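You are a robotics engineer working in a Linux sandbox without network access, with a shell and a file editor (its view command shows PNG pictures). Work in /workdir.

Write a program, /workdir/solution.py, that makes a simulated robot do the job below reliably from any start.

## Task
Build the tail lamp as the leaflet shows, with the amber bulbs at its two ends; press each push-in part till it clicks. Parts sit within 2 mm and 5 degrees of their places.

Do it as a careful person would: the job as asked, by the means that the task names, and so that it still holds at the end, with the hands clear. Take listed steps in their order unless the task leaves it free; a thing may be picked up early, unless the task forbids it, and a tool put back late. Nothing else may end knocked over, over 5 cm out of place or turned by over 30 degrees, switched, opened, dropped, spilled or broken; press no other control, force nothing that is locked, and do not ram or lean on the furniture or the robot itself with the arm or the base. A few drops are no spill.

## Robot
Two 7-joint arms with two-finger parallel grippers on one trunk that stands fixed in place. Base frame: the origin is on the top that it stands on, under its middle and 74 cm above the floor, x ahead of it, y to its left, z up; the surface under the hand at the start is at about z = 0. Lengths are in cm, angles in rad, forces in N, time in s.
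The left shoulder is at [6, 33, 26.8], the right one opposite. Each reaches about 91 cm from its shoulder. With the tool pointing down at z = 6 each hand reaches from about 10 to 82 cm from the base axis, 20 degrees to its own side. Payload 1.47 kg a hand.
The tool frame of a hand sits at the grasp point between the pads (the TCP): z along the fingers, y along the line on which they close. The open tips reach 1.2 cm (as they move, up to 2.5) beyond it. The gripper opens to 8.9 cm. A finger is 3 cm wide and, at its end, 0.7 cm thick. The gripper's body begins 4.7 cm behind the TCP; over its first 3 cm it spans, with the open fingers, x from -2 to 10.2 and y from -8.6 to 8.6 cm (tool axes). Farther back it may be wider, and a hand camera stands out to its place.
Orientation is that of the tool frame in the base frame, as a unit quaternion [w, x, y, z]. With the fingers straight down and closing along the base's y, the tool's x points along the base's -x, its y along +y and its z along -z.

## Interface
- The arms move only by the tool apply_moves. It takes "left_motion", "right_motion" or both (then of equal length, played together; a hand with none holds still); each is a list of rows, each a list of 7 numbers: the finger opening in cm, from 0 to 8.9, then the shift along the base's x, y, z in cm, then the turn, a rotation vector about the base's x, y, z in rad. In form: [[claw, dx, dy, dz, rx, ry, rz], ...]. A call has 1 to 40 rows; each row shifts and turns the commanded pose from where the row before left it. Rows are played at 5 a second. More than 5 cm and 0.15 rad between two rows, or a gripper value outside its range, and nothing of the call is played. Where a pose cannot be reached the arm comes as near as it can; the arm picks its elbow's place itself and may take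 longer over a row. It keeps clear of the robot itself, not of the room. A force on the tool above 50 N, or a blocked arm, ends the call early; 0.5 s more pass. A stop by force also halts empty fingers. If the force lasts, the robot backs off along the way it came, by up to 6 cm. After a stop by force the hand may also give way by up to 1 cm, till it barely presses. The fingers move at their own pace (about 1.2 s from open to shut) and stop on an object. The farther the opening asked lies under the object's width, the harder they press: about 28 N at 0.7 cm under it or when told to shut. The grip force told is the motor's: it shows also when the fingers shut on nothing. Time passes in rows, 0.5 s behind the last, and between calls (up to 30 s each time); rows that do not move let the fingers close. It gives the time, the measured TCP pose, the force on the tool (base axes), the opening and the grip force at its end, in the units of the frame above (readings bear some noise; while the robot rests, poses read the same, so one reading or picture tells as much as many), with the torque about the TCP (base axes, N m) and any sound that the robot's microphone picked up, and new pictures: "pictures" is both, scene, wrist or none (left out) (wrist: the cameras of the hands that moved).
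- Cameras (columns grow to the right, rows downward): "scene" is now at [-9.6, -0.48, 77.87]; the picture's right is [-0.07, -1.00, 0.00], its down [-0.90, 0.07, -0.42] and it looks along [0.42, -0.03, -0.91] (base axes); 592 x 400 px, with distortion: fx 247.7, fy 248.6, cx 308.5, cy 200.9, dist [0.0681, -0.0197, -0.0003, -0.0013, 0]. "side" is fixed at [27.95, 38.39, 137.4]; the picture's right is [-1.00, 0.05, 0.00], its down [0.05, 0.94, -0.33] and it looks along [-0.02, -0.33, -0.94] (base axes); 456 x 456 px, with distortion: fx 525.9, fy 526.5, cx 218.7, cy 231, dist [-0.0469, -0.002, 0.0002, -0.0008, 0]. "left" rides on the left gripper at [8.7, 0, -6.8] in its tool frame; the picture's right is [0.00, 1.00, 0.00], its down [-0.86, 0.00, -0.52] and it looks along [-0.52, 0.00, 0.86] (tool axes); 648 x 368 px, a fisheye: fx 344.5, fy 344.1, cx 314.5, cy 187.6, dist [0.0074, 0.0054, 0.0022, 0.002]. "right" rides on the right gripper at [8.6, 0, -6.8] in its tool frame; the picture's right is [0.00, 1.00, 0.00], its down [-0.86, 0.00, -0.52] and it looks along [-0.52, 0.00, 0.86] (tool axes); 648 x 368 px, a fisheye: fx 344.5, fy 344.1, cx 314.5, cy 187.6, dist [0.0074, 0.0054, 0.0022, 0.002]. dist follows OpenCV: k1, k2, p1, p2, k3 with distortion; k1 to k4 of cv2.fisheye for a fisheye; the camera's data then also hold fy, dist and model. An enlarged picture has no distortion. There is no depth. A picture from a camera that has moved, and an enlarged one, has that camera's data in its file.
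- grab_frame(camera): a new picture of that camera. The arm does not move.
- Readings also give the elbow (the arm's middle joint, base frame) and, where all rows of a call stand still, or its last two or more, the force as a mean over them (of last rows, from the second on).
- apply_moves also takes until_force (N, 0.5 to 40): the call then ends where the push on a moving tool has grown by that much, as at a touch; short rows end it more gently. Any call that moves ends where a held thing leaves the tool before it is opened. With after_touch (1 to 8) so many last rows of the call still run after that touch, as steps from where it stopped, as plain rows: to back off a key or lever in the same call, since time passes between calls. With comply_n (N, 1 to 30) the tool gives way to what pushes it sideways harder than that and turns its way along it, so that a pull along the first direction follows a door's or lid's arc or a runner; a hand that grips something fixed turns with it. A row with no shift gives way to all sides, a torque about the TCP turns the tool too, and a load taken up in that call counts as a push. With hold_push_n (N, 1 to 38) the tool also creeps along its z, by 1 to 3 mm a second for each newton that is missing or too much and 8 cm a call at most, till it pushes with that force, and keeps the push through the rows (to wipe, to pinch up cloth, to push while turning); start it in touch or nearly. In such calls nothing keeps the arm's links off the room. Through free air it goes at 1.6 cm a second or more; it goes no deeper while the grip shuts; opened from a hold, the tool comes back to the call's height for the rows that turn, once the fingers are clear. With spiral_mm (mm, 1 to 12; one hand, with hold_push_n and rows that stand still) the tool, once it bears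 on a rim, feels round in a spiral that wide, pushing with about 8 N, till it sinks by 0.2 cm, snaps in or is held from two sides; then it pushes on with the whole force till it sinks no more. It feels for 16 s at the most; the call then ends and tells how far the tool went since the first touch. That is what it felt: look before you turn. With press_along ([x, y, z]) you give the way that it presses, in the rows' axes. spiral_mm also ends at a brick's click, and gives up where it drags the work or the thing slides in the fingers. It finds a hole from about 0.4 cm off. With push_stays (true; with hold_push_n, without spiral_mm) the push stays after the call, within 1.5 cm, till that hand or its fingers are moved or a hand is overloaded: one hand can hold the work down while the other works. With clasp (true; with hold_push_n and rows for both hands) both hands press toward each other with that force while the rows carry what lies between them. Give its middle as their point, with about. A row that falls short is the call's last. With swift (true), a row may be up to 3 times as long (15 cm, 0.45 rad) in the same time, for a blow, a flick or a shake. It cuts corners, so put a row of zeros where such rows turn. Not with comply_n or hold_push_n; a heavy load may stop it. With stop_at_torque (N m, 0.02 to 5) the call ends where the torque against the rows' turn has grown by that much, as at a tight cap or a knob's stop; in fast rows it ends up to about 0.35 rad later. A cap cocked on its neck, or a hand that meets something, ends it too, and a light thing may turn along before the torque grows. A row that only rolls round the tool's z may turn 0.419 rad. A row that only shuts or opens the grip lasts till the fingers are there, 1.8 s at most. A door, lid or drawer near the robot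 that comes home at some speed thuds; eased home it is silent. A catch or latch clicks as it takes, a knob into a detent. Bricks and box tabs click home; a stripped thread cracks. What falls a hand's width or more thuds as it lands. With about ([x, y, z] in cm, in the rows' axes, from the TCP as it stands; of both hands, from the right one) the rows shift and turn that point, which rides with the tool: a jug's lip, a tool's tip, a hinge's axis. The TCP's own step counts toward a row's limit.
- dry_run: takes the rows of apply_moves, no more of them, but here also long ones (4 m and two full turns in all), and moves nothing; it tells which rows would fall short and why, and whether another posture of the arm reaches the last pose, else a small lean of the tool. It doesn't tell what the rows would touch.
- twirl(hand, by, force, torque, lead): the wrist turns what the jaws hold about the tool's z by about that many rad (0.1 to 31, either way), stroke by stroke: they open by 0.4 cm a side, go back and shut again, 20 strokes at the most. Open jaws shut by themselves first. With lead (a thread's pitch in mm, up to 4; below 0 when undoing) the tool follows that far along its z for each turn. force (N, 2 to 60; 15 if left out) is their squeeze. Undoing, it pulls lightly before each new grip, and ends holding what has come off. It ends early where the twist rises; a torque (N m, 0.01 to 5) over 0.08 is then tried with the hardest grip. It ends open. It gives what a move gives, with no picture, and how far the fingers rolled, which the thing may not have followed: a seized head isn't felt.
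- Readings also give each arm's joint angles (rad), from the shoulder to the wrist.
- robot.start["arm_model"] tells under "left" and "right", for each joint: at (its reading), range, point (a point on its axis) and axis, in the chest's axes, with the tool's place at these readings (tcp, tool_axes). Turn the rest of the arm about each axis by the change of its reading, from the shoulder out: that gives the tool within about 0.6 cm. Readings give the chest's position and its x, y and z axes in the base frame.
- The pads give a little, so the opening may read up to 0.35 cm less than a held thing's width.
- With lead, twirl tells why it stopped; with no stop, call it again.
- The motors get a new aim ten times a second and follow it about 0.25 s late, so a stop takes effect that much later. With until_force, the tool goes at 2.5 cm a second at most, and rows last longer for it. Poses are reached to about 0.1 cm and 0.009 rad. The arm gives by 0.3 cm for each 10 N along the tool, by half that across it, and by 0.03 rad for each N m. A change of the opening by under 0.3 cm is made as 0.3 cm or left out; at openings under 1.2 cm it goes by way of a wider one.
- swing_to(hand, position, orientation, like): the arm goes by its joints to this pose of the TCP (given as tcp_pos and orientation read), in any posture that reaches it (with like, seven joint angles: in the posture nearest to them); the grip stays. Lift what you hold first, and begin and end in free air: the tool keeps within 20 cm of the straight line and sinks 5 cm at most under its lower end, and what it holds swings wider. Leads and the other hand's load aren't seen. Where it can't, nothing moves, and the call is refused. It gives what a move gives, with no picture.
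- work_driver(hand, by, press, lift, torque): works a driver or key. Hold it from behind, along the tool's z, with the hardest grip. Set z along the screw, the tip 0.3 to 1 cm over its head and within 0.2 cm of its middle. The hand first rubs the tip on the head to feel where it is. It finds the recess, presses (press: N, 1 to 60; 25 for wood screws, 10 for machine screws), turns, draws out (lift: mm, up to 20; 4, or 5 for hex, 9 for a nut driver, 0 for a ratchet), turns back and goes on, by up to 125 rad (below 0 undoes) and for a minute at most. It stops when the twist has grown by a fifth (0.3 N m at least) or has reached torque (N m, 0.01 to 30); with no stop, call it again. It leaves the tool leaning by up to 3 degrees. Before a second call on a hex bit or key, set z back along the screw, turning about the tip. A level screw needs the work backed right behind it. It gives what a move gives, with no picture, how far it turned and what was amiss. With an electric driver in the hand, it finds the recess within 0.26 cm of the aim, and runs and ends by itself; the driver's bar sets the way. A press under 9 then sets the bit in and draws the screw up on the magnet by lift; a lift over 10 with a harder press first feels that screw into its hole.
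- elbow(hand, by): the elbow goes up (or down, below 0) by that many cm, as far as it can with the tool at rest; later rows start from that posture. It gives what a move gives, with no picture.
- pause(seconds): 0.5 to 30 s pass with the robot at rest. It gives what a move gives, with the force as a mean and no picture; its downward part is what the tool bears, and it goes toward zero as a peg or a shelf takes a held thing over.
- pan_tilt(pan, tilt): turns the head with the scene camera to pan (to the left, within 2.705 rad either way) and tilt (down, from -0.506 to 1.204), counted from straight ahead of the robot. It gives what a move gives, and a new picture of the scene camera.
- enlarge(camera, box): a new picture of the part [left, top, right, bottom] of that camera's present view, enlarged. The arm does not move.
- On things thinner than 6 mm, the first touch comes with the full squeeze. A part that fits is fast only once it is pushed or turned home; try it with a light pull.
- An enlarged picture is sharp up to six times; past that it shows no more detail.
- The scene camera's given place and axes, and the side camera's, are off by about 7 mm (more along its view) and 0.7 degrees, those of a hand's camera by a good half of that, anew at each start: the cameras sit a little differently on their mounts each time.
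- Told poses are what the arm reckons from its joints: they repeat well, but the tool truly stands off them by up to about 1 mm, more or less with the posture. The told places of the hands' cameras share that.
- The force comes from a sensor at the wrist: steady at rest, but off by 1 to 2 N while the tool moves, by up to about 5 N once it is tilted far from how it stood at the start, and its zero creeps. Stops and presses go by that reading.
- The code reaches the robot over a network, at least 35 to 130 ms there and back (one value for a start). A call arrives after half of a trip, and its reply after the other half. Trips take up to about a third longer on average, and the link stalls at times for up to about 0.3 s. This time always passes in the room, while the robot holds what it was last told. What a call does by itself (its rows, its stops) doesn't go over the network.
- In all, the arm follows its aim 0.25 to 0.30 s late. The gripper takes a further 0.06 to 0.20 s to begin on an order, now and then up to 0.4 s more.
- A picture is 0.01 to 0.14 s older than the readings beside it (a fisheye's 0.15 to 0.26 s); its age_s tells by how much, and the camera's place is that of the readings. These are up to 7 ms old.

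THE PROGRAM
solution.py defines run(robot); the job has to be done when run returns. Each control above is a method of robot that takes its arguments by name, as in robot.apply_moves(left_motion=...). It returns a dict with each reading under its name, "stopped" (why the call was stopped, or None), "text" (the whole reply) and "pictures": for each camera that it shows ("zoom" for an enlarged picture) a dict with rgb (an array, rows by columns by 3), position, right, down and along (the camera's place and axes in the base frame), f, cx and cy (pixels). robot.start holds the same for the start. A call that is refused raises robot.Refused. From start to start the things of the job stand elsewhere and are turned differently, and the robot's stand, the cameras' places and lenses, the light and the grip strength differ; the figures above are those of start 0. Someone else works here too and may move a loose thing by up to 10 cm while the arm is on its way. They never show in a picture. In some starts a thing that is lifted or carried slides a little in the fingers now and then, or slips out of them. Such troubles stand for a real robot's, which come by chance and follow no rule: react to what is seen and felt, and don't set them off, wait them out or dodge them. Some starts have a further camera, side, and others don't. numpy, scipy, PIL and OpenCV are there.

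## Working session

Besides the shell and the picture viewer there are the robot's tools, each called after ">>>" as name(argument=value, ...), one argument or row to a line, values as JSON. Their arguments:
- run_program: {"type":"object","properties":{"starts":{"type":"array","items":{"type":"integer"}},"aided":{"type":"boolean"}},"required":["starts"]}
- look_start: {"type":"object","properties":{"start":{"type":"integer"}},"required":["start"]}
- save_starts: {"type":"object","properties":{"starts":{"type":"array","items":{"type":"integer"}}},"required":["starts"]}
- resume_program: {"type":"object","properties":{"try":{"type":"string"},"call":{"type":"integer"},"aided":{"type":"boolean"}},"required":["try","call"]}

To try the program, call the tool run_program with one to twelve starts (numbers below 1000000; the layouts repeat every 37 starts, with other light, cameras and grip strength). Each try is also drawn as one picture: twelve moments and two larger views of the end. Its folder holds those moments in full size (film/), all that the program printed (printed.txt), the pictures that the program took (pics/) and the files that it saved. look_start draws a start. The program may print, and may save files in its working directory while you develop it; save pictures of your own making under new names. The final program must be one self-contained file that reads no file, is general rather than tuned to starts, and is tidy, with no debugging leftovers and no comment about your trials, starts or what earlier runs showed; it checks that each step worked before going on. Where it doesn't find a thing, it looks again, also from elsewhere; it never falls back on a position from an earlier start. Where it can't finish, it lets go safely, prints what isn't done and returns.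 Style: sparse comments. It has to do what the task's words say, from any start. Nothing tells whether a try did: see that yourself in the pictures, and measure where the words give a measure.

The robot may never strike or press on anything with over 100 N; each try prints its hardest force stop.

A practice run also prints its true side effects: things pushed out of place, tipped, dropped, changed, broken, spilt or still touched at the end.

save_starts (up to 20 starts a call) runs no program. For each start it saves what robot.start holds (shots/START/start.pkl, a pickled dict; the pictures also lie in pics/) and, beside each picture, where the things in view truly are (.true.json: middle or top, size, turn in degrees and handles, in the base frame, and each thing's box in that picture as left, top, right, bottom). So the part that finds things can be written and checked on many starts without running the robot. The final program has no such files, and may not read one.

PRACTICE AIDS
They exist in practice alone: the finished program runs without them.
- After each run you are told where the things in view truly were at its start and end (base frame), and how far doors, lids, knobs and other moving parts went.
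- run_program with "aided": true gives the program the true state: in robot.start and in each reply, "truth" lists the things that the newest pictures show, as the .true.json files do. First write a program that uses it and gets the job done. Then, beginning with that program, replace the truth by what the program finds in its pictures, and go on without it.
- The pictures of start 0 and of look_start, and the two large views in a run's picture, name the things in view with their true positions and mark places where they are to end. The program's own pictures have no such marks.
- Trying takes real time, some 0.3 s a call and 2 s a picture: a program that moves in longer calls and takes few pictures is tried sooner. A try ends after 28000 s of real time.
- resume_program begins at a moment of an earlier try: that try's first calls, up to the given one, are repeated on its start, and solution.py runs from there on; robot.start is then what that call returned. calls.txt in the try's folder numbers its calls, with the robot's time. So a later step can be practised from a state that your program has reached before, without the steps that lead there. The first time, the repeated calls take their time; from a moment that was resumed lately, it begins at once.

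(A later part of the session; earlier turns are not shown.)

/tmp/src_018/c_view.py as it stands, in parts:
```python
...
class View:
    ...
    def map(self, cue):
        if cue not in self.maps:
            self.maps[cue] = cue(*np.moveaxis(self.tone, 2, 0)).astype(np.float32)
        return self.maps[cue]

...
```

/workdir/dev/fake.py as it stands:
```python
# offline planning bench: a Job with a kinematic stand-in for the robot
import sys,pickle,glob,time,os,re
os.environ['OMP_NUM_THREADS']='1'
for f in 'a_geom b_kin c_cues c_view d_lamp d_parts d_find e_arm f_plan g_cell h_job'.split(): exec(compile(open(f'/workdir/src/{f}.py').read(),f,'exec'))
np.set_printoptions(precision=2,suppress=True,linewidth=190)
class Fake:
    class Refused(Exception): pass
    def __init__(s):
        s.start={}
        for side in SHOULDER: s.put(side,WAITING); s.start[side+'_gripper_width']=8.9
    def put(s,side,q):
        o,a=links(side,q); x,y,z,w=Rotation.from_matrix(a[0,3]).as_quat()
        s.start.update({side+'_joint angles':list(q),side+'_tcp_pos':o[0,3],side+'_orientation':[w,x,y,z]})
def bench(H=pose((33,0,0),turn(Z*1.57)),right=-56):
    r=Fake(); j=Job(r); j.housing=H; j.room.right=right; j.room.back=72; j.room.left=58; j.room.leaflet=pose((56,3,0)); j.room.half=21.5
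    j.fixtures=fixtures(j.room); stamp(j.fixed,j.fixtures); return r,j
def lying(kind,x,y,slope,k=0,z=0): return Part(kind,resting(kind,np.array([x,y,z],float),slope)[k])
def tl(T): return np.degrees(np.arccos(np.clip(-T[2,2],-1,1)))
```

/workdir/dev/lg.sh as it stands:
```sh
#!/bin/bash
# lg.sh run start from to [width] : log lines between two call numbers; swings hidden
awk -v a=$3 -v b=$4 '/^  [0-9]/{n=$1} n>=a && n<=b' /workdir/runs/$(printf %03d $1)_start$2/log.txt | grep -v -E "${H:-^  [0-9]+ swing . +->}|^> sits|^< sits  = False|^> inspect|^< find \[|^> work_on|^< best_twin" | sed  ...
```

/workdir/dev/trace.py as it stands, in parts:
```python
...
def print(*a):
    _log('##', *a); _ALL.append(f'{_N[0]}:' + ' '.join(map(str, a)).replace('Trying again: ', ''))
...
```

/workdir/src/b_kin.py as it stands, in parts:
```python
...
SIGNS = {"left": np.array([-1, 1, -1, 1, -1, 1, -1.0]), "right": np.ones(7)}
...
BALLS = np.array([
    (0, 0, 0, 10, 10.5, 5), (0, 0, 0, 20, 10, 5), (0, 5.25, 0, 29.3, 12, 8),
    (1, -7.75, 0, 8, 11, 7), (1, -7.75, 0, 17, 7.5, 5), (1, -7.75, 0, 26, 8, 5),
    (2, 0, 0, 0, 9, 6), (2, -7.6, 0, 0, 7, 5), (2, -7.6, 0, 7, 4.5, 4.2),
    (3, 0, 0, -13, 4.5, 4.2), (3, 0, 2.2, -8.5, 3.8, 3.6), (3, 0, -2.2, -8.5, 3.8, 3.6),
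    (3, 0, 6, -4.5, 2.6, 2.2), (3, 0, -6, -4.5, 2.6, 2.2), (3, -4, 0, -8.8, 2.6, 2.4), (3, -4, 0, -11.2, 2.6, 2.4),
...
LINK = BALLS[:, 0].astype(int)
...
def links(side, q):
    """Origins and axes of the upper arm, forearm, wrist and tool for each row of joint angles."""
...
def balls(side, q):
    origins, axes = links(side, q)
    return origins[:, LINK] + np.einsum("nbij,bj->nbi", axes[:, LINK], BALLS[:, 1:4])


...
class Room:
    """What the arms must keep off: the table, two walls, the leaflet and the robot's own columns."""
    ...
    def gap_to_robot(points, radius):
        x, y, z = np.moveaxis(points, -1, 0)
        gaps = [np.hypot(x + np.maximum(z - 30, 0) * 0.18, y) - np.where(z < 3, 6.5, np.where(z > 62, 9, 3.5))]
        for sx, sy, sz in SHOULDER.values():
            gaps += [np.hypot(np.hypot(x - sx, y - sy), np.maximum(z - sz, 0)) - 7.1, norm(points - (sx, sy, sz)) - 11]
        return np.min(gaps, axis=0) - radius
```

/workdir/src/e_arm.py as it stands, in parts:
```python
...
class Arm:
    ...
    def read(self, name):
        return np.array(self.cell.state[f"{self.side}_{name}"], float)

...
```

```bash
cd /workdir && for a in "0 434 443" "0 1922 1930" "3 552 562" "7 876 885" "9 640 650" "9 900 908" "10 390 398" "16 742 750" "16 1034 1042"; do set -- $a; echo "== $a"; H=zzz sh dev/lg.sh 22 $1 $2 $3 170; done
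```

```text
== 0 434 443
 434 swing r -> [42.03 -18.84 15.03] t7 F[0 -0.3 -0.4] w5.80 g28 
 435 swing r -> [32.27 4.71 14.06] t0 F[0 -0.4 -0.2] w5.80 g28 
< find_held V96 = <indicator lens [0.25 -0.02 2.3 ] t170 y90 s0.87> moved [0.02 -0.02 0.02] [0 0 0]
> insert right {[9.36 0 2.85] t0 y0}
> line_up right {[9.36 0 2.85] t0 y0} 0
 438 swing r -> [26.66 -0.51 9.47] t15 F[1.9 0.6 -0.7] w5.80 g28 
 439 swing r -> [16.98 0.04 13.15] t10 F[0 -0.4 -0.4] w5.80 g27 HEARD pop, pop 
< find_held V97 = <indicator lens [0.22 -0.03 1.9 ] t168 y90 s0.37> moved [-0.03 -0.01 -0.39] [0 -0.04 0 ]
 442 swing r -> [24.67 -4.13 9.48] t21 F[-0.1 -0.4 0.1] w5.80 g27 STOP the force on the tool passed its limit at 54 N (the readings are from 
## Trying again: the arm stopped: stopped (right hand): the force on the tool passed its limit at 54 N (the readings are from after the stop); the commanded pose is now t
 443 r [0 0 4.28] -> [24.65 -4.11 13.75] t21 F[0 -0.1 -0.5] w5.80 g27 
> put_aside right
> set_down right {[44.15 5.26 4.47] t170 y-180}
== 0 1922 1930
 1922 l [0 0.01 -7.46]  -> [31.53 41.56 4.03] t11 F[0 -0.8 0.2] w2.32 g0 
 1923 l [0 0 0] -> [31.53 41.56 4.03] t11 F[-0.2 -0.8 0.2] w1.60 g18 
 1924 l [0 0 8.79] -> [31.54 41.51 12.8 ] t11 F[0.3 -1.1 -0.3] w1.60 g18 
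 1925 swing l -> [39.25 45.32 13.45] t0 F[0.4 -0.7 -0.2] w1.60 g18 
< find_held V383 = <steel collar [-0.26 0 3.05] t170 y19 s0.89> moved [-0.01 -0.01 -0.02] [0 -0.01 0 ]
> insert left {[14.4 0 1.6] t0 y0}
> line_up left {[14.4 0 1.6] t0 y0} 0
 1928 swing l -> [40.19 41.3 16.07] t25 F[0.4 -0.7 -0.3] w1.60 g19 
 1929 swing l -> [31.79 24.15 3.74] t20 F[-0.6 1.7 13.8] w1.55 g18 STOP the force on the tool passed its limit at 74 N (the readings are from 
## Trying again: the arm stopped: stopped (left hand): the force on the tool passed its limit at 74 N (the readings are from after the stop); the commanded pose is now th
 1930 l [0 0 9.04] -> [31.78 24.15 12.78] t20 F[0.4 -0.5 -0.1] w1.55 g18 
> put_aside left
> set_down left {[31.51 41.24 4.07] t170 y0}
== 3 552 562
 552 swing l -> [22.1 23.72 17.42] t46 F[0 0.1 -0.8] w2.89 g0 
 553 swing l -> [14.72 26.53 10.78] t79 F[-0.1 0 -0.7] w2.89 g0 
 554 swing l -> [19.12 30.59 11.66] t40 F[-0.3 0.2 -0.7] w2.89 g0 
 555 l [-0.03 0.03 -8.11]  -> [19.16 30.68 3.54] t40 F[0 0.1 -0.7] w2.89 g0 
 556 l [0 0 0] -> [19.16 30.69 3.53] t40 F[0 0 -0.7] w1.96 g4 
 557 l [0 0 8.76] -> [19.11 30.65 12.22] t40 F[0.1 0.1 -0.9] w1.96 g5 
 558 swing_to REFUSED it found no way there; nothing moved
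 558 swing l -> [19.11 30.65 12.22] t40 F[0.1 0.1 -0.9] w1.96 g5 
 559 swing_to REFUSED it found no way there; nothing moved
 559 swing l -> [19.11 30.65 12.22] t40 F[0.1 0.1 -0.9] w1.96 g5 
 560 swing_to REFUSED it found no way there; nothing moved
 560 swing l -> [19.11 30.65 12.22] t40 F[0.1 0.1 -0.9] w1.96 g5 
## Trying again: the arm found no way.
> put_aside left
> set_down left {[24.9 8.27 3.62] t140 y-90}
 561 swing l -> [16.77 29.62 9.53] t73 F[0.3 0.8 4.8] w1.96 g4 STOP the force on the tool passed its limit at 57 N (the readings are from 
## Putting a part down: the arm stopped: stopped (left hand): the force on the tool passed its limit at 57 N (the readings are from after the stop); the commanded pose is
 562 l [0 0 -3]  -> [16.76 29.6 9.66] t73 F[0.4 -0.1 0.3] w1.96 g4 STOP touch 
== 7 876 885
 876 r [0 0 0] -> [11.73 6.07 5.65] t19 F[-2.1 -0.5 0.6] w2.15 g0 
 877 r [0 0 6.03] -> [11.77 6.06 11.68] t19 F[-2.1 -0.4 0.3] w2.15 g0 
< insert = False
> press right steel collar {[14.4 0 1.6] t0 y0}
 878 r [0 0 0] -> [11.77 6.07 11.68] t19 F[-2.1 -0.2 0.3] w0.00 g22 
 879 swing r -> [11.91 6 11.14] t0 F[-1.2 0.2 0.5] w0.00 g23 
 880 r [0 0 -5.55]  -> [11.88 6.05 6.17] t0 F[-1.2 0.1 1 ] w0.00 g23 STOP touch 
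 881 r [0 0 0] hold_push_n=32 -> [11.88 6.05 6.15] t0 F[-2.4 -3.2 33.4] w0.00 g22 
 882 r [0.1 0.64 6.52] -> [12.07 6.02 11.32] t1 F[-1.1 0 0.3] w0.00 g23 
< press = True
< work_on = True
 883 r [0 0 0] -> [12.08 6.03 11.3 ] t1 F[-1.1 0 0.2] w8.88 g0 
 884 swing r -> [24.78 0.37 7.43] t13 F[1.9 -4.4 1 ] w8.84 g0 HEARD pop STOP the force on the tool passed its limit at 52 N (the readings are from 
## Trying again: the arm stopped: stopped (right hand): the force on the tool passed its limit at 52 N (the readings are from after the stop); the commanded pose is now t
 885 r [0 0 4.87] -> [24.45 0.71 12.37] t13 F[-0.8 -0.3 0.3] w8.88 g0 HEARD pop 
== 9 640 650
 640 swing l -> [20.73 9.8 11.72] t0 F[-0.5 0.3 -0.9] w8.88 g0 
 643 swing l -> [23.82 10.79 12.26] t17 F[-0.3 0.1 -0.7] w8.88 g0 
< inspect = [left [V127 V128 V129]] <grommet [20.59 11.55 1.01] t89 y-27 s1.00>
< direct <grommet [20.59 11.55 1.01] t89 y-27 s1.00> {[34.23 18.61 1.45] t0 y-89} = None
< direct <grommet [20.59 11.55 1.01] t89 y-27 s1.00> {[34.23 18.61 1.45] t0 y-89} = None
> restage left <grommet [20.59 11.55 1.01] t89 y-27 s1.00> {[-14.4 0 1.45] t0 y0}
< direct <grommet [20.7 11.55 0.96] t67 y16 s1.00> {[34.23 18.61 1.45] t0 y-89} = None
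< direct <grommet [20.7 11.55 0.96] t67 y-14 s1.00> {[34.23 18.61 1.45] t0 y-89} = None
< direct <grommet [20.85 4.5 0.96] t67 y-14 s1.00> {[34.23 18.61 1.45] t0 y-89} = None
< direct <grommet [20.85 4.5 0.96] t67 y-44 s1.00> {[34.23 18.61 1.45] t0 y-89} = None
< direct <grommet [18.3 -8.25 0.93] t0 y-144 s1.00> {[34.23 18.61 1.45] t0 y-89} = [2.39 {[0.22 0.06 3.57] t170 y-165} 2.20 {[34.23 18.61 1.68] t0 y76}] pitch 10 tip [0.6
> pick left <grommet [20.59 11.55 1.01] t89 y-27 s1.00> {[-1.23 -1.7 1.43] t80 y54} 2.20
 646 l [0 0 1] -> [23.77 10.95 13.3 ] t17 F[-0.3 0.1 -0.8] w8.88 g0 
 647 l [0 0 0] -> [23.77 10.96 13.28] t17 F[-0.2 0.1 -0.8] w2.83 g0 
 648 swing l -> [28.46 17.38 14.91] t33 F[-0.4 0 -0.8] w2.83 g0 
 649 swing l -> [26.17 23.21 8.47] t46 F[1.7 5.2 7.8] w2.83 g0 STOP the force on the tool passed its limit at 89 N (the readings are from 
## Trying again: the arm stopped: stopped (left hand): the force on the tool passed its limit at 89 N (the readings are from after the stop); the commanded pose is now th
 650 l [0 0 4.02] -> [25.78 23.21 12.47] t49 F[-0.2 0.3 -1 ] w2.83 g0 
== 9 900 908
 902 swing l -> [16.48 -8.24 11.61] t0 F[-0.2 0.2 -0.4] w8.88 g0 
< inspect = [left [V181 V182 V183]] <steel collar [18.56 -8.31 0.63] t75 y-26 s1.00>
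< direct <steel collar [18.56 -8.31 0.63] t75 y-26 s1.00> {[34.16 18.56 1.6 ] t0 y-89} = [3.65 {[-0.9 -1.56 3.47] t150 y-120} 1.60 {[34.16 18.56 2.02] t0 y166}] pitch 30 
< direct <steel collar [18.56 -8.31 0.63] t75 y-26 s1.00> {[34.16 18.56 1.6 ] t0 y-89} = [3.85 {[-0.92 -1.6 3.56] t150 y-120} 1.60 {[34.16 18.56 2.02] t0 y-134}] pitch 30
> pick left <steel collar [18.56 -8.31 0.63] t75 y-26 s1.00> {[-0.9 -1.56 3.47] t150 y-120} 1.60
 905 l [0 0 0] -> [16.44 -8.24 11.53] t0 F[-0.2 0.1 -0.3] w2.28 g0 
 906 swing l -> [29.69 -2.23 9.38] t5 F[-0.5 -0.2 0 ] w2.28 g0 
 907 swing l -> [29.5 -0.95 6.28] t8 F[-0.1 0.1 -0.3] w2.28 g0 STOP the force on the tool passed its limit at 50 N (the readings are from 
## Trying again: the arm stopped: stopped (left hand): the force on the tool passed its limit at 50 N (the readings are from after the stop); the commanded pose is now th
 908 l [0 0 5.25] -> [29.5 -0.99 11.52] t8 F[-0.2 0 -0.3] w2.28 g0 
== 10 390 398
 392 swing l -> [30.16 32.59 14.36] t17 F[0.4 -0.3 0.4] w8.87 g0 
< inspect = [left [V78 V79 V80]] <clear bulb [28.78 33.67 3.05] t0 y90 s0.56>
< direct <clear bulb [28.78 33.67 3.05] t0 y90 s0.56> {[26.66 -5.04 2.9 ] t0 y-177} = [1.79 {[-0.04 -0.25 4.72] t170 y-100} 1.96 {[26.66 -5.04 2.7 ] t0 y-177}] pitch 10 t
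> pick left <clear bulb [28.78 33.67 3.05] t0 y90 s0.56> {[-0.04 -0.25 4.72] t170 y-100} 1.96
 395 l [0 0 0] -> [30.15 32.6 14.36] t17 F[0.5 -0.3 0.3] w2.68 g0 
 396 swing l -> [31.11 41.99 21.43] t34 F[0.8 -0.4 0.6] w2.68 g0 
 397 swing l -> [21.27 42.7 7.25] t62 F[0.6 0.3 1.2] w2.68 g0 STOP the force on the tool passed its limit at 57 N (the readings are from 
## Trying again: the arm stopped: stopped (left hand): the force on the tool passed its limit at 57 N (the readings are from after the stop); the commanded pose is now th
 398 l [0 0 3.65] -> [21.28 42.7 10.97] t63 F[0.5 -0.2 0.2] w2.68 g0 
== 16 742 750
 742 swing l -> [20.89 41.68 8.68] t59 F[1.5 0 0.8] w2.89 g0 
 743 swing l -> [18.3 46.45 11.74] t22 F[0.4 0.1 0.5] w2.89 g0 
 744 l [-0.07 0.02 -7.67]  -> [18.18 46.47 4.02] t22 F[1 0.1 0.7] w2.89 g0 
 745 l [0 0 0] -> [18.18 46.47 4.03] t22 F[0.8 0.3 1 ] w1.98 g6 
 746 l [0 0 8.76] -> [18.2 46.51 12.76] t22 F[0.7 0.3 0.3] w1.98 g6 
## Trying again: there is no free way for the arm.
> put_aside left
> set_down left {[34.45 13.8 4.06] t160 y-180}
 747 swing_to REFUSED it found no way there; nothing moved
 747 swing l -> [18.2 46.51 12.76] t22 F[0.7 0.3 0.3] w1.98 g6 
 748 swing l -> [15.56 41.83 6.41] t53 F[1.3 -0.2 0.5] w1.98 g6 
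 749 swing l -> [19.33 36.29 3.24] t46 F[2.9 -2.1 2.5] w1.98 g6 STOP the force on the tool passed its limit at 101 N (the readings are fro 
## Putting a part down: the arm stopped: stopped (left hand): the force on the tool passed its limit at 101 N (the readings are from after the stop); the commanded pose i
 750 l [0 0 -3]  -> [19.63 36.74 3.95] t52 F[-0.6 -0.9 5.7] w1.98 g6 STOP touch 
## Recovering: the hand met something on its way down.
== 16 1034 1042
 1034 r [0 0 0] -> [26.02 -32.9 54.24] t0 F[0.7 -0.5 -0.6] w2.70 g0 
 1035 swing r -> [40.84 -21.74 44.66] t14 F[0.3 -0.8 -0.6] w2.70 g0 
 1036 swing r -> [43.68 -2.23 29.87] t22 F[0.7 -0.6 -0.5] w2.70 g0 
 1037 swing r -> [29.3 16.18 11.54] t20 F[1.1 -0.9 -0.5] w2.70 g0 
 1038 r [0 0 -8.26]  -> [29.24 16.19 3.34] t20 F[0.8 -0.8 -0.5] w2.70 g0 
 1039 r [0 0 0] -> [29.24 16.2 3.33] t20 F[0.9 -1 -0.3] w1.94 g28 
 1040 r [0 0 8.83] -> [29.25 16.2 12.17] t20 F[1 -1 -0.5] w1.94 g27 
> set_down right {[15.9 -7.48 3.32] t160 y-90}
 1041 swing r -> [27.48 6.29 8.76] t13 F[0.4 -0.9 -0.9] w1.94 g28 HEARD pop STOP the force on the tool passed its limit at 60 N (the readings are from 
## Trying again: the arm stopped: stopped (right hand): the force on the tool passed its limit at 60 N (the readings are from after the stop); the commanded pose is now t
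 1042 r [0 0 4.23] -> [27.54 6.37 13.09] t12 F[0.3 -0.1 -0.7] w1.94 g28 
> put_aside right
> set_down right {[16.44 -7.79 3.36] t160 y-150}
```

```bash
cd /workdir && cat > /tmp/s1.py <<'E'
exec(open('/workdir/dev/fake.py').read())
def load(run,st):
    d='/workdir/runs/%03d_start%s/'%(run,st); txt=open(d+'log.txt').read()
    ns=[int(x) for x in re.findall(r'  (\d+) swing [lr] ',txt)]; return dict(zip(ns,pickle.load(open(d+'swings.pkl','rb'))))
for st,ns in ((0,(438,439,442,1928,1929)),(3,(561,)),(7,(884,)),(9,(648,649,906,907)),(10,(396,397)),(16,(742,748,749,1041))):
    sw=load(22,st)
    for n in ns:
        side,q0,g,q1,o=sw[n]; g=np.array(g); d=g-q0; t=(q1-q0)@d/(d@d)
        path=q0+d*np.linspace(0,1,9)[:,None]; z=links(side,path)[0][:,3,2]
        print(st,n,side[0],'t%.2f off%.2f'%(t,np.abs(q0+t*d-q1).max()),'z',z.round(1),'goal',links(side,g)[0][0,3].round(1), 'd',d.round(1))
E
python /tmp/s1.py
```

```text
0 438 r t1.00 off0.01 z [14.1 13.1 12.3 11.6 11.  10.5 10.1  9.7  9.5] goal [26.6 -0.6  9.5] d [-0.2  0.2  0.2  0.  -0.2  0.2 -0.2]
0 439 r t1.01 off0.02 z [ 9.5  9.3  9.3  9.6 10.  10.6 11.3 12.1 13.1] goal [17.   0.  13.1] d [-0.2  0.3  0.5  0.2 -0.3  0.1 -0.2]
0 442 r t0.58 off0.05 z [13.2 12.  11.  10.1  9.5  9.   8.8  8.8  9. ] goal [31.5 -8.8  9. ] d [ 0.2 -0.3 -0.6 -0.2  0.2  0.1  0. ]
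0 1928 l t1.04 off0.02 z [13.6 14.3 14.9 15.4 15.8 16.  16.1 16.2 16.1] goal [40.2 41.3 16.1] d [-0.3  0.2  0.7 -0.1 -0.   0.2 -0.4]
0 1929 l t0.87 off0.62 z [16.2 14.  11.3  8.5  5.7  3.4  1.8  1.   1.4] goal [24.  15.7  1.4] d [-0.6  0.8  1.6  0.1 -0.3  0.1 -1.3]
3 561 l t1.00 off0.18 z [12.4 11.6 11.1 10.8 10.4 10.   9.4  8.8  8.1] goal [16.8 30.1  8.1] d [-0.5 -0.6  1.2 -0.3 -0.6 -0.3  0.1]
7 884 r t0.72 off0.03 z [11.3 10.   8.9  8.   7.3  6.7  6.4  6.3  6.4] goal [30.1 -4.4  6.4] d [ 0.  -0.3 -0.5 -0.1  0.2  0.  -0.1]
9 648 l t0.98 off0.01 z [13.4 13.5 13.6 13.8 14.  14.2 14.4 14.6 14.9] goal [28.4 17.4 14.9] d [-0.4  0.1  0.3 -0.2 -0.2  0.3 -0.4]
9 649 l t0.72 off0.21 z [15.  13.  11.3  9.9  8.8  7.9  7.3  6.9  6.9] goal [23.5 22.3  6.9] d [-0.8  0.6  0.9  0.1 -0.5  0.2 -1.3]
9 906 l t0.99 off0.01 z [11.7 11.4 11.1 10.8 10.5 10.2  9.9  9.7  9.4] goal [29.7 -2.2  9.4] d [-0.4  0.1  0.1 -0.1 -0.1  0.1  0.1]
9 907 l t0.23 off0.02 z [9.5 7.4 5.5 3.9 2.6 1.6 0.9 0.6 0.7] goal [28.2  1.9  0.7] d [-0.7  0.4  0.5  0.2 -0.2 -0.2  0.4]
10 396 l t1.01 off0.01 z [14.5 15.6 16.7 17.7 18.7 19.6 20.3 20.9 21.4] goal [31.1 42.  21.4] d [-0.7  0.4  0.7 -0.2  0.   0.2  0.6]
10 397 l t0.88 off0.14 z [21.5 19.9 17.8 15.5 13.1 10.7  8.5  6.9  5.8] goal [21.4 40.6  5.8] d [-1.4  1.   1.4  0.1 -0.3  0.1  1.7]
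16 742 l t1.00 off0.01 z [18.2 16.4 14.9 13.5 12.4 11.4 10.4  9.5  8.7] goal [20.9 41.7  8.7] d [ 0.3  0.9 -0.4 -0.   0.6  0.1  2.6]
16 748 l t0.99 off0.02 z [12.8 11.8 10.9 10.   9.2  8.4  7.7  7.   6.4] goal [15.5 41.8  6.4] d [-0.2 -0.4  0.6 -0.1 -0.2 -0.2 -1.3]
16 749 l t0.73 off0.39 z [6.5 5.9 5.3 4.8 4.3 3.9 3.5 3.2 3. ] goal [20.7 34.7  3. ] d [-0.2 -0.4  0.6 -0.1 -0.2 -0.2 -1.4]
16 1041 r t0.88 off0.37 z [12.1 10.4  8.9  7.7  6.8  6.1  5.7  5.5  5.5] goal [24.3 -0.6  5.5] d [-0.7  0.1  0.6  0.4 -0.1  0.2 -2.5]
```

```bash
cd /workdir && cat > /tmp/s2.py <<'E'
exec(open('/tmp/s1.py').read().split('for st,ns')[0])
for st in (0,1,3,7,9,10,12,16):
    sw=load(22,st); txt=open('/workdir/runs/022_start%d/log.txt'%st).read()
    for n in map(int,re.findall(r'(\d+) swing_to REFUSED',txt)):
        side,q0,g,q1,o=sw[n]; g=np.array(g); sg=SIGNS[side]
        r,j=bench(); a=j.arms[side]
        path=q0+(g-q0)*np.linspace(0,1,12)[:,None]
        pl=balls(side,path); gr=Room.gap_to_robot(pl,BALLS[:,5])[:,LINK>=2].min(1)
        print(st,n,side[0],(q0*sg).round(2),(g*sg).round(2),links(side,q0)[0][0,3].round(0),links(side,g)[0][0,3].round(0),gr[[0,-1]].round(1),gr.min().round(1))
E
python /tmp/s2.py
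```

```text
0 1028 r [ 0.48  0.98  0.96  1.25 -0.54  1.9  -2.74] [-0.19 -0.41  1.23  2.49  0.52  0.86  2.75] [30.  9. 13.] [25. -0. 13.] [16.1 11.1] 6.2
0 1034 r [-0.25 -0.14  1.18  2.39  0.18  0.97  1.67] [-0.53  0.5   1.42  2.31 -0.57  1.12 -1.65] [28. -2. 13.] [31. -6.  9.] [17.6 17.7] 17.6
0 1300 r [ 0.48  0.94  0.94  1.29 -0.52  1.87 -2.76] [-0.17 -0.42  1.22  2.5   0.52  0.86  2.75] [30.  9. 13.] [25. -0. 13.] [15.9 10.9] 6.1
0 1306 r [-0.2  -0.21  1.17  2.42  0.25  0.93  1.69] [-0.45  0.29  1.48  2.39 -0.38  0.97 -1.57] [27. -2. 13.] [26. -2.  9.] [15.4 11.8] 11.8
0 1308 r [-0.27  0.    1.26  2.37 -0.03  0.98  0.03] [-0.45  0.29  1.48  2.39 -0.38  0.97 -1.57] [27. -2. 11.] [26. -2.  9.] [16.3 11.8] 11.8
0 1315 r [-0.45  0.32  1.48  2.34 -0.43  1.03 -1.64] [-0.11 -0.08  1.    2.38  0.02  0.95  1.36] [27. -2. 11.] [31. -4. 13.] [12.7 18.9] 12.7
1 614 r [ 0.47 -0.65 -0.81  2.71 -0.44  1.27  1.62] [ 0.88  0.3  -1.25  2.64  0.21  1.53  2.06] [ 27. -42.  13.] [ 16. -37.   9.] [7.3 3.8] 3.4
1 616 r [ 0.56 -0.13 -0.92  2.67 -0.09  1.4   1.8 ] [ 0.88  0.3  -1.25  2.64  0.21  1.53  2.06] [ 19. -38.   9.] [ 16. -37.   9.] [3.7 3.8] 3.3
1 618 r [ 0.67  0.09 -1.04  2.65  0.06  1.46  1.94] [ 0.88  0.3  -1.25  2.64  0.21  1.53  2.06] [ 17. -37.   9.] [ 16. -37.   9.] [3.4 3.8] 3.4
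3 558 l [-1.6   1.21  1.94  2.76 -0.78  2.    0.45] [-1.15  0.43  1.    2.58 -0.31  1.4  -0.16] [19. 31. 12.] [19. 31.  5.] [2.5 6.6] 1.8
3 559 l [-1.6   1.21  1.94  2.76 -0.78  2.    0.45] [-1.37  0.82  1.47  2.67 -0.55  1.7   0.15] [19. 31. 12.] [15. 33.  9.] [2.5 2.3] 1.8
3 560 l [-1.6   1.21  1.94  2.76 -0.78  2.    0.45] [-1.48  1.01  1.71  2.71 -0.66  1.85  0.3 ] [19. 31. 12.] [16. 33. 10.] [2.5 1.8] 1.8
7 211 l [ 0.87  0.29 -1.4   2.6   0.15  1.22  1.99] [ 0.09 -0.5  -1.    2.62 -0.55  0.89  1.61] [21. 21.  6.] [27.  6. 13.] [ 9.1 12.3] 9.1
7 259 l [ 0.18 -0.43 -0.18  2.67 -0.08  1.2   2.69] [ 0.95  0.41 -0.96  2.63  0.42  1.41  0.86] [30. 33. 14.] [18. 36.  4.] [6.3 2.6] 2.6
7 261 l [ 0.51 -0.01 -0.51  2.65  0.17  1.3   1.78] [ 0.95  0.41 -0.96  2.63  0.42  1.41  0.86] [22. 37.  7.] [18. 36.  4.] [6.8 2.6] 2.6
7 263 l [ 0.7   0.19 -0.7   2.64  0.28  1.36  1.33] [ 0.95  0.41 -0.96  2.63  0.42  1.41  0.86] [19. 37.  6.] [18. 36.  4.] [4.  2.6] 2.6
7 265 l [ 0.79  0.28 -0.8   2.64  0.34  1.38  1.11] [ 0.95  0.41 -0.96  2.63  0.42  1.41  0.86] [18. 36.  5.] [18. 36.  4.] [3.  2.6] 2.6
7 627 r [-0.36  0.45  1.3   2.42 -0.68  1.55  2.66] [-0.22 -0.39  0.67  2.34  0.39  1.1   0.22] [ 27. -20.   8.] [ 39. -11.  23.] [12.6 20. ] 11.9
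7 735 l [-0.31  0.44 -1.11  1.99  0.64  1.3   0.44] [-0.37  0.72 -1.42  2.08  0.83  1.1   0.42] [23. -9. 14.] [  4. -15.  13.] [6.3 2.3] 2.0
7 737 l [-0.35  0.55 -1.25  2.04  0.71  1.18  0.44] [-0.37  0.72 -1.42  2.08  0.83  1.1   0.42] [ 14. -13.  12.] [  4. -15.  13.] [2.  2.3] 1.9
10 798 l [ 0.16 -0.22 -0.28  2.62 -0.42  1.61  1.93] [-0.98  0.9   1.18  2.65 -0.65  1.95  0.99] [20. 22. 16.] [12. 29. 10.] [ 2.9 -2.4] -3.1
10 800 l [-0.36  0.33  0.41  2.63 -0.53  1.77  1.45] [-0.98  0.9   1.18  2.65 -0.65  1.95  0.99] [13. 22. 13.] [12. 29. 10.] [ 3.7 -2.4] -3.2
10 801 l [-0.36  0.33  0.41  2.63 -0.53  1.77  1.45] [-0.67  0.62  0.8   2.64 -0.59  1.86  1.22] [13. 22. 13.] [12. 25. 11.] [ 3.7 -2. ] -2.0
10 803 l [-0.46  0.46  0.56  2.64 -0.55  1.81  1.31] [-0.67  0.62  0.8   2.64 -0.59  1.86  1.22] [12. 23. 12.] [12. 25. 11.] [ 0.8 -2. ] -2.0
10 868 r [-0.68  1.03  1.92  2.8  -1.41  1.97  2.72] [-0.76  0.76  1.62  2.46 -0.91  1.79  0.08] [ 30. -18.  12.] [ 30. -24.  11.] [ 7.1 12.7] 7.1
10 871 r [-0.77  0.72  1.61  2.46 -0.89  1.75  0.07] [-1.02  0.79  1.67  2.31 -0.61  1.52 -2.55] [ 30. -24.  11.] [ 32. -18.  13.] [12.8 12.1] 11.6
10 923 l [-0.03 -0.16 -0.09  2.64 -0.33  1.56  2.27] [-1.1   0.88  1.22  2.65 -0.6   1.88  1.11] [19. 24. 14.] [12. 30.  9.] [ 2.7 -0.6] -1.8
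10 925 l [-0.51  0.35  0.52  2.64 -0.46  1.72  1.67] [-1.1   0.88  1.22  2.65 -0.6   1.88  1.11] [12. 24. 11.] [12. 30.  9.] [ 2.  -0.6] -2.0
10 926 l [-0.51  0.35  0.52  2.64 -0.46  1.72  1.67] [-0.8   0.61  0.87  2.64 -0.53  1.8   1.39] [12. 24. 11.] [11. 27. 10.] [ 2.  -1.5] -1.5
10 927 l [-0.51  0.35  0.52  2.64 -0.46  1.72  1.67] [-0.66  0.48  0.69  2.64 -0.49  1.76  1.53] [12. 24. 11.] [11. 25. 10.] [2.  0.6] 0.6
10 973 r [-0.56 -0.29  0.95  2.53  0.28  1.12  1.  ] [-0.59  0.53  1.45  2.55 -0.51  1.24  1.72] [ 33. -21.  12.] [ 20. -15.   5.] [13.9 11.3] 11.0
10 1085 l [ 0.76 -0.3  -1.1   2.44 -0.31  1.2  -2.  ] [ 0.85  0.42 -1.36  2.32  0.33  1.11  0.68] [34. 21. 13.] [37. 15.  9.] [15.5 20.6] 15.1
10 1087 l [ 0.75  0.05 -1.18  2.38  0.    1.16 -0.65] [ 0.85  0.42 -1.36  2.32  0.33  1.11  0.68] [35. 19. 11.] [37. 15.  9.] [19.  20.6] 19.0
12 605 r [-1.18 -0.47  1.04  2.59  0.3   1.52 -0.83] [-0.54  0.46  1.51  2.48 -0.55  1.66 -0.2 ] [ 24. -34.  13.] [ 22. -22.  11.] [8.  8.6] 6.2
12 607 r [-0.89  0.    1.31  2.53 -0.12  1.59 -0.51] [-0.54  0.46  1.51  2.48 -0.55  1.66 -0.2 ] [ 21. -30.  13.] [ 22. -22.  11.] [6.3 8.6] 6.3
12 1086 r [-0.03  0.97  1.66  2.36 -0.94  1.94 -2.97] [ 0.01  0.22  1.    2.33 -0.23  1.41 -1.17] [18. -9. 12.] [ 22. -12.  10.] [ 2.7 11.6] 2.7
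16 261 l [-0.28 -0.01 -0.03  2.42  0.35  1.42 -1.7 ] [ 0.19  0.4  -0.73  2.05  0.31  1.54  1.64] [32. 33. 13.] [36. 20. 11.] [11.2 19.9] 11.2
16 747 l [-0.95  1.35  2.01  2.73 -0.84  1.83 -2.6 ] [-0.6   0.58  0.86  2.47 -0.46  1.48  0.08] [18. 46. 13.] [21. 35.  3.] [0.7 7.8] -0.0
16 832 l [ 0.7  -0.27 -0.08  2.58  0.07  1.38 -0.96] [-0.17  0.47  0.8   2.58 -0.3   1.66 -0.1 ] [22. 47. 14.] [13. 36.  9.] [8.1 1.6] 1.6
16 834 l [ 0.26  0.1   0.37  2.58 -0.12  1.52 -0.53] [-0.17  0.47  0.8   2.58 -0.3   1.66 -0.1 ] [18. 39. 10.] [13. 36.  9.] [5.8 1.6] 1.6
16 835 l [ 0.26  0.1   0.37  2.58 -0.12  1.52 -0.53] [ 0.05  0.28  0.58  2.58 -0.21  1.59 -0.31] [18. 39. 10.] [15. 36.  9.] [5.8 3.2] 3.2
```

```bash
cd /workdir && for s in 0 1 3 7 9 10 12 16; do echo "== $s"; awk '/^  [0-9]/{n=$1} /^##/{printf "%s:%s ", n, substr($0,4,70)}' runs/022_start$s/log.txt | sed 's/Trying again: //g; s/the //g; s/arm stopped: stopped[^0-9]*/STOP /g' | cut -c1-1100; echo; done
```

```text
== 0
285:fingers missed clear bulb. 442:STOP 461:fingers met something beside indicator lens. 511:indicator lens does not find its seat. 554:indicator lens does not find its seat. 597:indicator lens does not find its seat. 601:Putting a part down: hand met something on its way down. 618:fingers met something beside indicator lens. 631:GAVE UP 699:small lens does not find its seat. 742:small lens does not find its seat. 789:small lens does not find its seat. 829:small lens does not find its seat. 871:small lens does not find its seat. 920:small lens does not find its seat. 926:GAVE UP 960:round reflector does not find its seat. 1005:round reflector does not find its seat. 1096:round reflector does not find its seat. 1145:round reflector does not find its seat. 1188:round reflector does not find its seat. 1194:GAVE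 UP 1229:round reflector does not find its seat. 1276:round reflector does not find its seat. 1318:round reflector cannot be fitted as it is held. 1368:round reflector does not find its seat. 1410:round reflector does not find its seat. 1456:round reflector does not find its seat.

== 1
310:there is no free way for arm. 377:there is no free way for arm. 479:there is no free way for arm. 479:Putting a part down: there is no free way for arm. 559:round reflector cannot be fitted as it is held. 618:arm found no way. 716:fingers find no way to grommet. 726:fingers find no way to grommet. 735:fingers find no way to grommet. 744:fingers find no way to grommet. 753:fingers find no way to grommet. 762:fingers find no way to grommet. 762:GAVE UP 807:there is no free way for arm. 867:fingers find no way to steel collar. 876:fingers find no way to steel collar. 888:fingers find no way to steel collar. 888:GAVE UP 1013:GAVE UP 1014:The tail lamp is built. 

== 3
465:round reflector cannot be fitted as it is held. 560:arm found no way. 561:Putting a part down: STOP 572:grommet is not where it was. 593:fingers find no way to grommet. 856:The tail lamp is built. 

== 7
265:arm found no way. 337:fingers find no way to clear bulb. 346:fingers find no way to clear bulb. 355:fingers find no way to clear bulb. 364:fingers find no way to clear bulb. 373:fingers find no way to clear bulb. 373:GAVE UP 508:there is no free way for arm. 664:grommet cannot be fitted as it is held. 737:arm found no way. 790:a pose is out of reach. 884:STOP 922:The tail lamp is built. 

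== 9
410:hand met something on its way down. 414:Putting a part down: hand met something on its way down. 596:fingers missed grommet. 649:STOP 735:grommet is not where it was. 747:GAVE UP 756:grommet is not where it was. 786:grommet slipped out. 818:grommet slipped out. 839:fingers find no way to grommet. 848:fingers find no way to grommet. 857:fingers find no way to grommet. 857:GAVE UP 869:there is no free way for arm. 907:STOP 1007:fingers find no way to steel collar. 1016:fingers find no way to steel collar. 1039:fingers find no way to steel collar. 1039:GAVE UP 1080:The tail lamp is built. 

== 10
354:GAVE UP 397:STOP 540:GAVE UP 659:small lens cannot be fitted as it is held. 803:arm found no way. 927:arm found no way. 1000:steel collar is not where it was. 1136:steel collar cannot be fitted as it is held. 1160:there is no free way for arm. 1184:there is no free way for arm. 1184:Putting a part down: there is no free way for arm. 1204:there is no free way for arm. 1204:GAVE UP 1256:The tail lamp is built. 

== 12
314:fingers find no way to clear bulb. 323:fingers find no way to clear bulb. 332:fingers find no way to clear bulb. 341:fingers find no way to clear bulb. 350:fingers find no way to clear bulb. 350:GAVE UP 359:small bulb is not where it was. 547:round reflector cannot be fitted as it is held. 668:grommet cannot be fitted as it is held. 739:fingers missed grommet. 763:there is no free way for arm. 771:fingers find no way to grommet. 791:grommet slipped out. 802:GAVE UP 820:clear bulb is not where it was. 841:fingers find no way to grommet. 850:fingers find no way to grommet. 859:grommet is not where it was. 880:fingers find no way to grommet. 889:fingers find no way to grommet. 889:GAVE UP 950:fingers find no way to steel collar. 959:fingers find no way to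 steel collar. 968:fingers find no way to steel collar. 977:fingers find no way to steel collar. 986:fingers find no way to steel collar. 995:fingers find no way to steel collar. 995:GAVE UP 1057:relay cannot be fitted as it is held. 1104:The tail lamp is built. 

== 16
490:GAVE UP 532:there is no free way for arm. 727:fingers find no way to grommet. 746:there is no free way for arm. 749:Putting a part down: STOP 750:Recovering: hand met something on its way down. 775:fingers missed grommet. 805:fingers missed grommet. 835:arm found no way. 853:there is no free way for arm. 859:GAVE UP 875:fingers missed grommet. 985:fingers find no way to steel collar. 994:fingers find no way to steel collar. 1003:fingers find no way to steel collar. 1012:fingers find no way to steel collar. 1012:GAVE UP 1041:STOP 1056:fingers find no way to steel collar. 1065:fingers find no way to steel collar. 1074:fingers find no way to steel collar. 1083:steel collar is not where it was. 1104:fingers find no way to steel collar. 1104:GAVE UP 1199:relay does not line up with its seat. 1242:The tail lamp is built. 
```

```bash
cd /workdir && cat dev/ed.py; sh dev/lg.sh 22 0 268 300 190
```

```text
import os; os.chdir('/workdir')
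def sub(path, old, new):
    s = open(path).read(); assert s.count(old) == 1, (path, old, s.count(old)); open(path, 'w').write(s.replace(old, new))
def between(path, a, b, new):
    s = open(path).read(); i = s.index(a); j = s.index(b, i); open(path, 'w').write(s[:i] + new + s[j:])
G, K, U, V, L, R, F, A, P, C, J, T = [f'src/{n}.py' for n in 'a_geom b_kin c_cues c_view d_lamp d_parts d_find e_arm f_plan g_cell h_job'.split()] + ['dev/trace.py']
 268 l [0.19 -0.33 4.37] -> [27.75 -4.97 10.63] t15 F[0.5 0.6 -0.6] w2.52 g0 
< insert = True
< work_on = True
 269 l [0 0 0] -> [27.74 -4.99 10.62] t15 F[0.3 0.6 -0.5] w8.88 g0 
< inspect = [left [V65 V66 V67]] <clear bulb [28.85 28.63 3 ] t0 y90 s0.59>
< direct <clear bulb [28.85 28.63 3 ] t0 y90 s0.59> {[22.78 -3.19 2.9 ] t0 y155} = [1.70 {[-0.02 -0.25 4.72] t170 y86} 1.96 {[22.78 -3.19 2.7 ] t0 y-25}] pitch -10 tip [0.01 0.18 2.25] pick 
> pick left <clear bulb [28.85 28.63 3 ] t0 y90 s0.59> {[-0.02 -0.25 4.72] t170 y86} 1.96
 279 l [0 0 0] -> [29.95 27.9 14.32] t17 F[0.6 0.3 -0.7] w2.67 g0 
 283 l [0 0.01 -4.92]  -> [29.1 28.58 5.82] t10 F[0.1 0.4 -0.2] w2.67 g0 
 284 l [0 0 0] -> [29.1 28.59 5.82] t10 F[0.4 0.4 -0.4] w1.20 g0 
 285 l [0 0 0] -> [29.1 28.59 5.82] t10 F[0.2 0.5 -0.3] w2.67 g0 
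## Trying again: the fingers missed the clear bulb.
 286 l [0 0 4.92] -> [29.07 28.59 10.76] t10 F[0.8 0.7 -0.4] w2.67 g0 
> survey [28.85 28.63 1 ] 30
 287 l [0 0 0] -> [29.08 28.6 10.74] t10 F[0.6 0.6 -0.6] w8.88 g0 
< survey = None 
 <red lens [43.65 -25.73 3.25] t0 y89 s0.57>
 <relay [27.76 -34.76 3.03] t0 y0 s0.65>
 <round reflector [25.6 -25.43 1.87] t2 y-0 s0.59>
 <round reflector [37.11 -46.22 1.36] t52 y2 s0.47>
 <indicator lens [33.96 -28.34 3.28] t1 y7 s0.50>
 <indicator lens [35.03 -37.1 3.31] t0 y7 s0.48>
 <small lens [41.79 -38.7 2.67] t1 y65 s0.51>
 <grommet [14.78 36.27 0.96] t2 y0 s0.51>
 <grommet [25.25 33.28 1.76] t2 y0 s0.45>
 <steel collar [26.31 19.14 1.5 ] t76 y-28 s0.70>
 <steel collar [24.61 21.63 2.32] t20 y1 s0.48>
 <clear bulb [30.42 24.72 2.42] t130 y-3 s0.57>
 <small bulb [38.16 17.18 2.35] t0 y0 s0.61>
 doubtful <grommet [23.33 18.58 0.99] t58 y9 s0.22> <steel collar [25.46 21.51 3.74] t139 y166 s0.40>
```

```bash
cd /workdir && sh dev/lg.sh 22 7 296 340 190; echo; sh dev/lg.sh 22 12 272 316 190
```

```text
 296 r [0.22 0.31 3.95] -> [29.18 0.18 10.75] t10 F[0.1 1 0.2] w2.51 g0 
< insert = True
< work_on = True
< inspect = [left [V68 V69 V70]] <clear bulb [28.9 33.74 3.03] t0 y90 s0.61>
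< direct <clear bulb [28.9 33.74 3.03] t0 y90 s0.61> {[23.32 2.27 2.9 ] t0 y161} = [1.81 {[-0.01 -0.25 4.72] t170 y-93} 1.96 {[23.32 2.27 2.7 ] t0 y-19}] pitch 10 tip [0.01 0.18 2.25] pick t
> pick left <clear bulb [28.9 33.74 3.03] t0 y90 s0.61> {[-0.01 -0.25 4.72] t170 y-93} 1.96
 307 l [0 0 0] -> [31.14 31.95 14.09] t17 F[-0.4 0 0.1] w2.67 g0 
 311 l [0 0.01 -4.9 ]  -> [29.13 33.69 5.91] t10 F[-0.3 0.1 -0.1] w2.67 g0 
 312 l [0 0 0] -> [29.13 33.69 5.91] t10 F[-0.4 0.1 0.1] w1.95 g22 
 313 l [0 0 6.93] -> [29.15 33.72 12.8 ] t10 F[-0.4 -0.1 -0.2] w1.95 g22 
< find_held V71 = <clear bulb [0.3 0.03 2.54] t167 y-136 s0.53> moved [0.03 0.03 -0.34] [-0.15 0.05 -0.75]
> insert left {[2.77 0 2.9 ] t0 y0}
> line_up left {[2.77 0 2.9 ] t0 y0} 0
< find_held V72 = <clear bulb [0.3 0.03 2.54] t167 y-136 s0.53> moved [0 0 0] [0 0 0]
< refit_housing [V72] = [{[26.09 1.41 0.04] t0 y162} 0.80] moved [0.15 0.01 0.04] 0.000
< line_up = [{[23.7 2.43 7.38] t167 y25} False]
 321 l [0.16 0.02 -5.61]  -> [23.69 2.44 8.43] t13 F[-0.1 -0.3 0.6] w2.05 g23 STOP touch 
 322 l [0 0 0] hold_push_n=8 spiral_mm=3 -> [23.86 2.24 7.6 ] t14 F[-0.3 0.4 0.6] w2.01 g23 STOP it sank and bears again, or is held from two sides [0.12, -0.24, -0.83]
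 323 l [0 0 0] hold_push_n=5 -> [23.88 2.23 7.6 ] t14 F[-1.7 0.1 5.7] w2.01 g22 
 324 l [0 0 0] -> [23.87 2.23 7.6 ] t14 F[-0.2 0 0 ] w2.57 g0 
 325 l [0 0 3.47] -> [23.79 2.26 10.92] t14 F[-0.6 0 -0.1] w2.57 g0 
< insert = False
> press left clear bulb {[2.77 0 2.9 ] t0 y0}
 326 l [0 0 0] -> [23.79 2.26 10.91] t14 F[-0.5 -0.1 -0.2] w0.00 g23 
 328 l [0 0 -2.01]  -> [23.46 2.35 8.4 ] t0 F[-0.5 -0.2 0.1] w0.00 g22 
 329 l [0 0 2.01] -> [23.43 2.35 10.43] t0 F[-0.6 -0.1 -0.1] w0.00 g23 
< press = False
< work_on = False
 330 l [0 0 0] -> [23.43 2.34 10.41] t0 F[-0.5 0.1 0 ] w8.88 g0 
< inspect = [left [V73 V74 V75]] <clear bulb [24.58 1.48 4.46] t81 y156 s1.00>
< direct <clear bulb [24.58 1.48 4.46] t81 y156 s1.00> {[23.47 2.28 2.9 ] t0 y162} = None
< direct <clear bulb [24.58 1.48 4.46] t81 y156 s1.00> {[23.47 2.28 2.9 ] t0 y162} = None
> restage left <clear bulb [24.58 1.48 4.46] t81 y156 s1.00> {[2.77 0 2.9 ] t0 y0}
< restage = False
> make_room <clear bulb [24.58 1.48 4.46] t81 y156 s1.00>
## Trying again: the fingers find no way to the clear bulb.

 272 l [0 0 0] -> [32.5 2.72 7.59] t10 F[-0.2 0.2 0.2] w2.56 g0 
 273 l [0.25 -0.29 4.18] -> [32.44 2.69 10.77] t10 F[0.3 0.1 -0.1] w2.56 g0 
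< insert = True
< work_on = True
 274 l [0 0 0] -> [32.44 2.69 10.75] t10 F[0 0.1 -0.1] w8.88 g0 
< inspect = [left [V65 V66 V67]] <clear bulb [31.77 42.93 1.87] t0 y105 s0.53>
< direct <clear bulb [31.77 42.93 1.87] t0 y105 s0.53> {[32.94 -2.65 2.9 ] t0 y-83} = [1.59 {[0 0 4.61] t180 y12} 1.96 {[32.94 -2.65 2.7 ] t0 y-83}] pitch -0 tip [0 0 2.1] pick tilt 0
> pick left <clear bulb [31.77 42.93 1.87] t0 y105 s0.53> {[0 0 4.61] t180 y12} 1.96
 284 l [0 0 0] -> [33.68 41.92 13.23] t0 F[0.1 -0.1 0.4] w2.68 g0 
 288 l [0.01 0 -5.93]  -> [31.75 42.88 4.69] t0 F[0.4 0 0 ] w2.68 g0 
 289 l [0 0 0] -> [31.75 42.89 4.69] t0 F[0.4 0.2 0.2] w1.92 g28 
 290 l [0 0 8.14] -> [31.72 42.95 12.87] t0 F[-0.2 0.4 -0.2] w1.92 g28 
< find_held V68 = <clear bulb [0.03 0.04 2.86] t180 y14 s0.50> moved [0.02 0.04 0.04] [0 0 0.03]
> insert left {[2.77 0 2.9 ] t0 y0}
> line_up left {[2.77 0 2.9 ] t0 y0} 0
< find_held V69 = <clear bulb [0.03 0.04 2.86] t180 y14 s0.50> moved [0 0 0] [0 0 0]
< refit_housing [V69] = [{[32.62 0.12 0.03] t0 y-83} 0.75] moved [0 0.01 0.03] -0.000
< line_up = [{[32.97 -2.59 7.69] t180 y-69} True]
 298 l [-0.02 0 -5.61]  -> [32.96 -2.6 8.64] t0 F[0.1 -0.1 0.7] w1.92 g28 STOP touch 
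 299 l [0 0 0] hold_push_n=8 spiral_mm=3 -> [32.8 -2.94 8.08] t1 F[0.9 -0.8 1.2] w1.92 g27 STOP it sank and bears again, or is held from two sides [-0.16, -0.32, -0.58]
 300 l [0 0 0] hold_push_n=21 -> [32.81 -2.91 8.05] t1 F[-0.6 1.6 19.6] w1.92 g27 
 301 l [0 0 0] -> [32.77 -2.9 8.05] t1 F[0 0 -0.3] w2.52 g0 
 302 l [0.23 -0.31 3.47] -> [32.75 -2.83 10.37] t1 F[0.1 0 0 ] w2.52 g0 
< insert = False
> press left clear bulb {[2.77 0 2.9 ] t0 y0}
 303 l [0 0 0] -> [32.75 -2.83 10.36] t1 F[0.2 -0.1 -0.2] w0.00 g21 
 305 l [0 0 -2.01]  -> [32.95 -2.62 8.43] t0 F[-0.1 -0.1 -0.1] w0.00 g22 
 306 l [0 0 2.01] -> [32.92 -2.58 10.42] t0 F[0.4 0.1 -0.3] w0.00 g22 
< press = False
< work_on = False
 307 l [0 0 0] -> [32.92 -2.59 10.4 ] t0 F[0.5 0.2 -0.2] w8.88 g0 
< inspect = [left [V70 V71 V72]] <clear bulb [34.05 -1.9 4.42] t87 y35 s1.00>
< direct <clear bulb [34.05 -1.9 4.42] t87 y35 s1.00> {[32.95 -2.64 2.9 ] t0 y-83} = None
< direct <clear bulb [34.05 -1.9 4.42] t87 y35 s1.00> {[32.95 -2.64 2.9 ] t0 y-83} = None
> restage left <clear bulb [34.05 -1.9 4.42] t87 y35 s1.00> {[2.77 0 2.9 ] t0 y0}
< restage = False
> make_room <clear bulb [34.05 -1.9 4.42] t87 y35 s1.00>
## Trying again: the fingers find no way to the clear bulb.
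```

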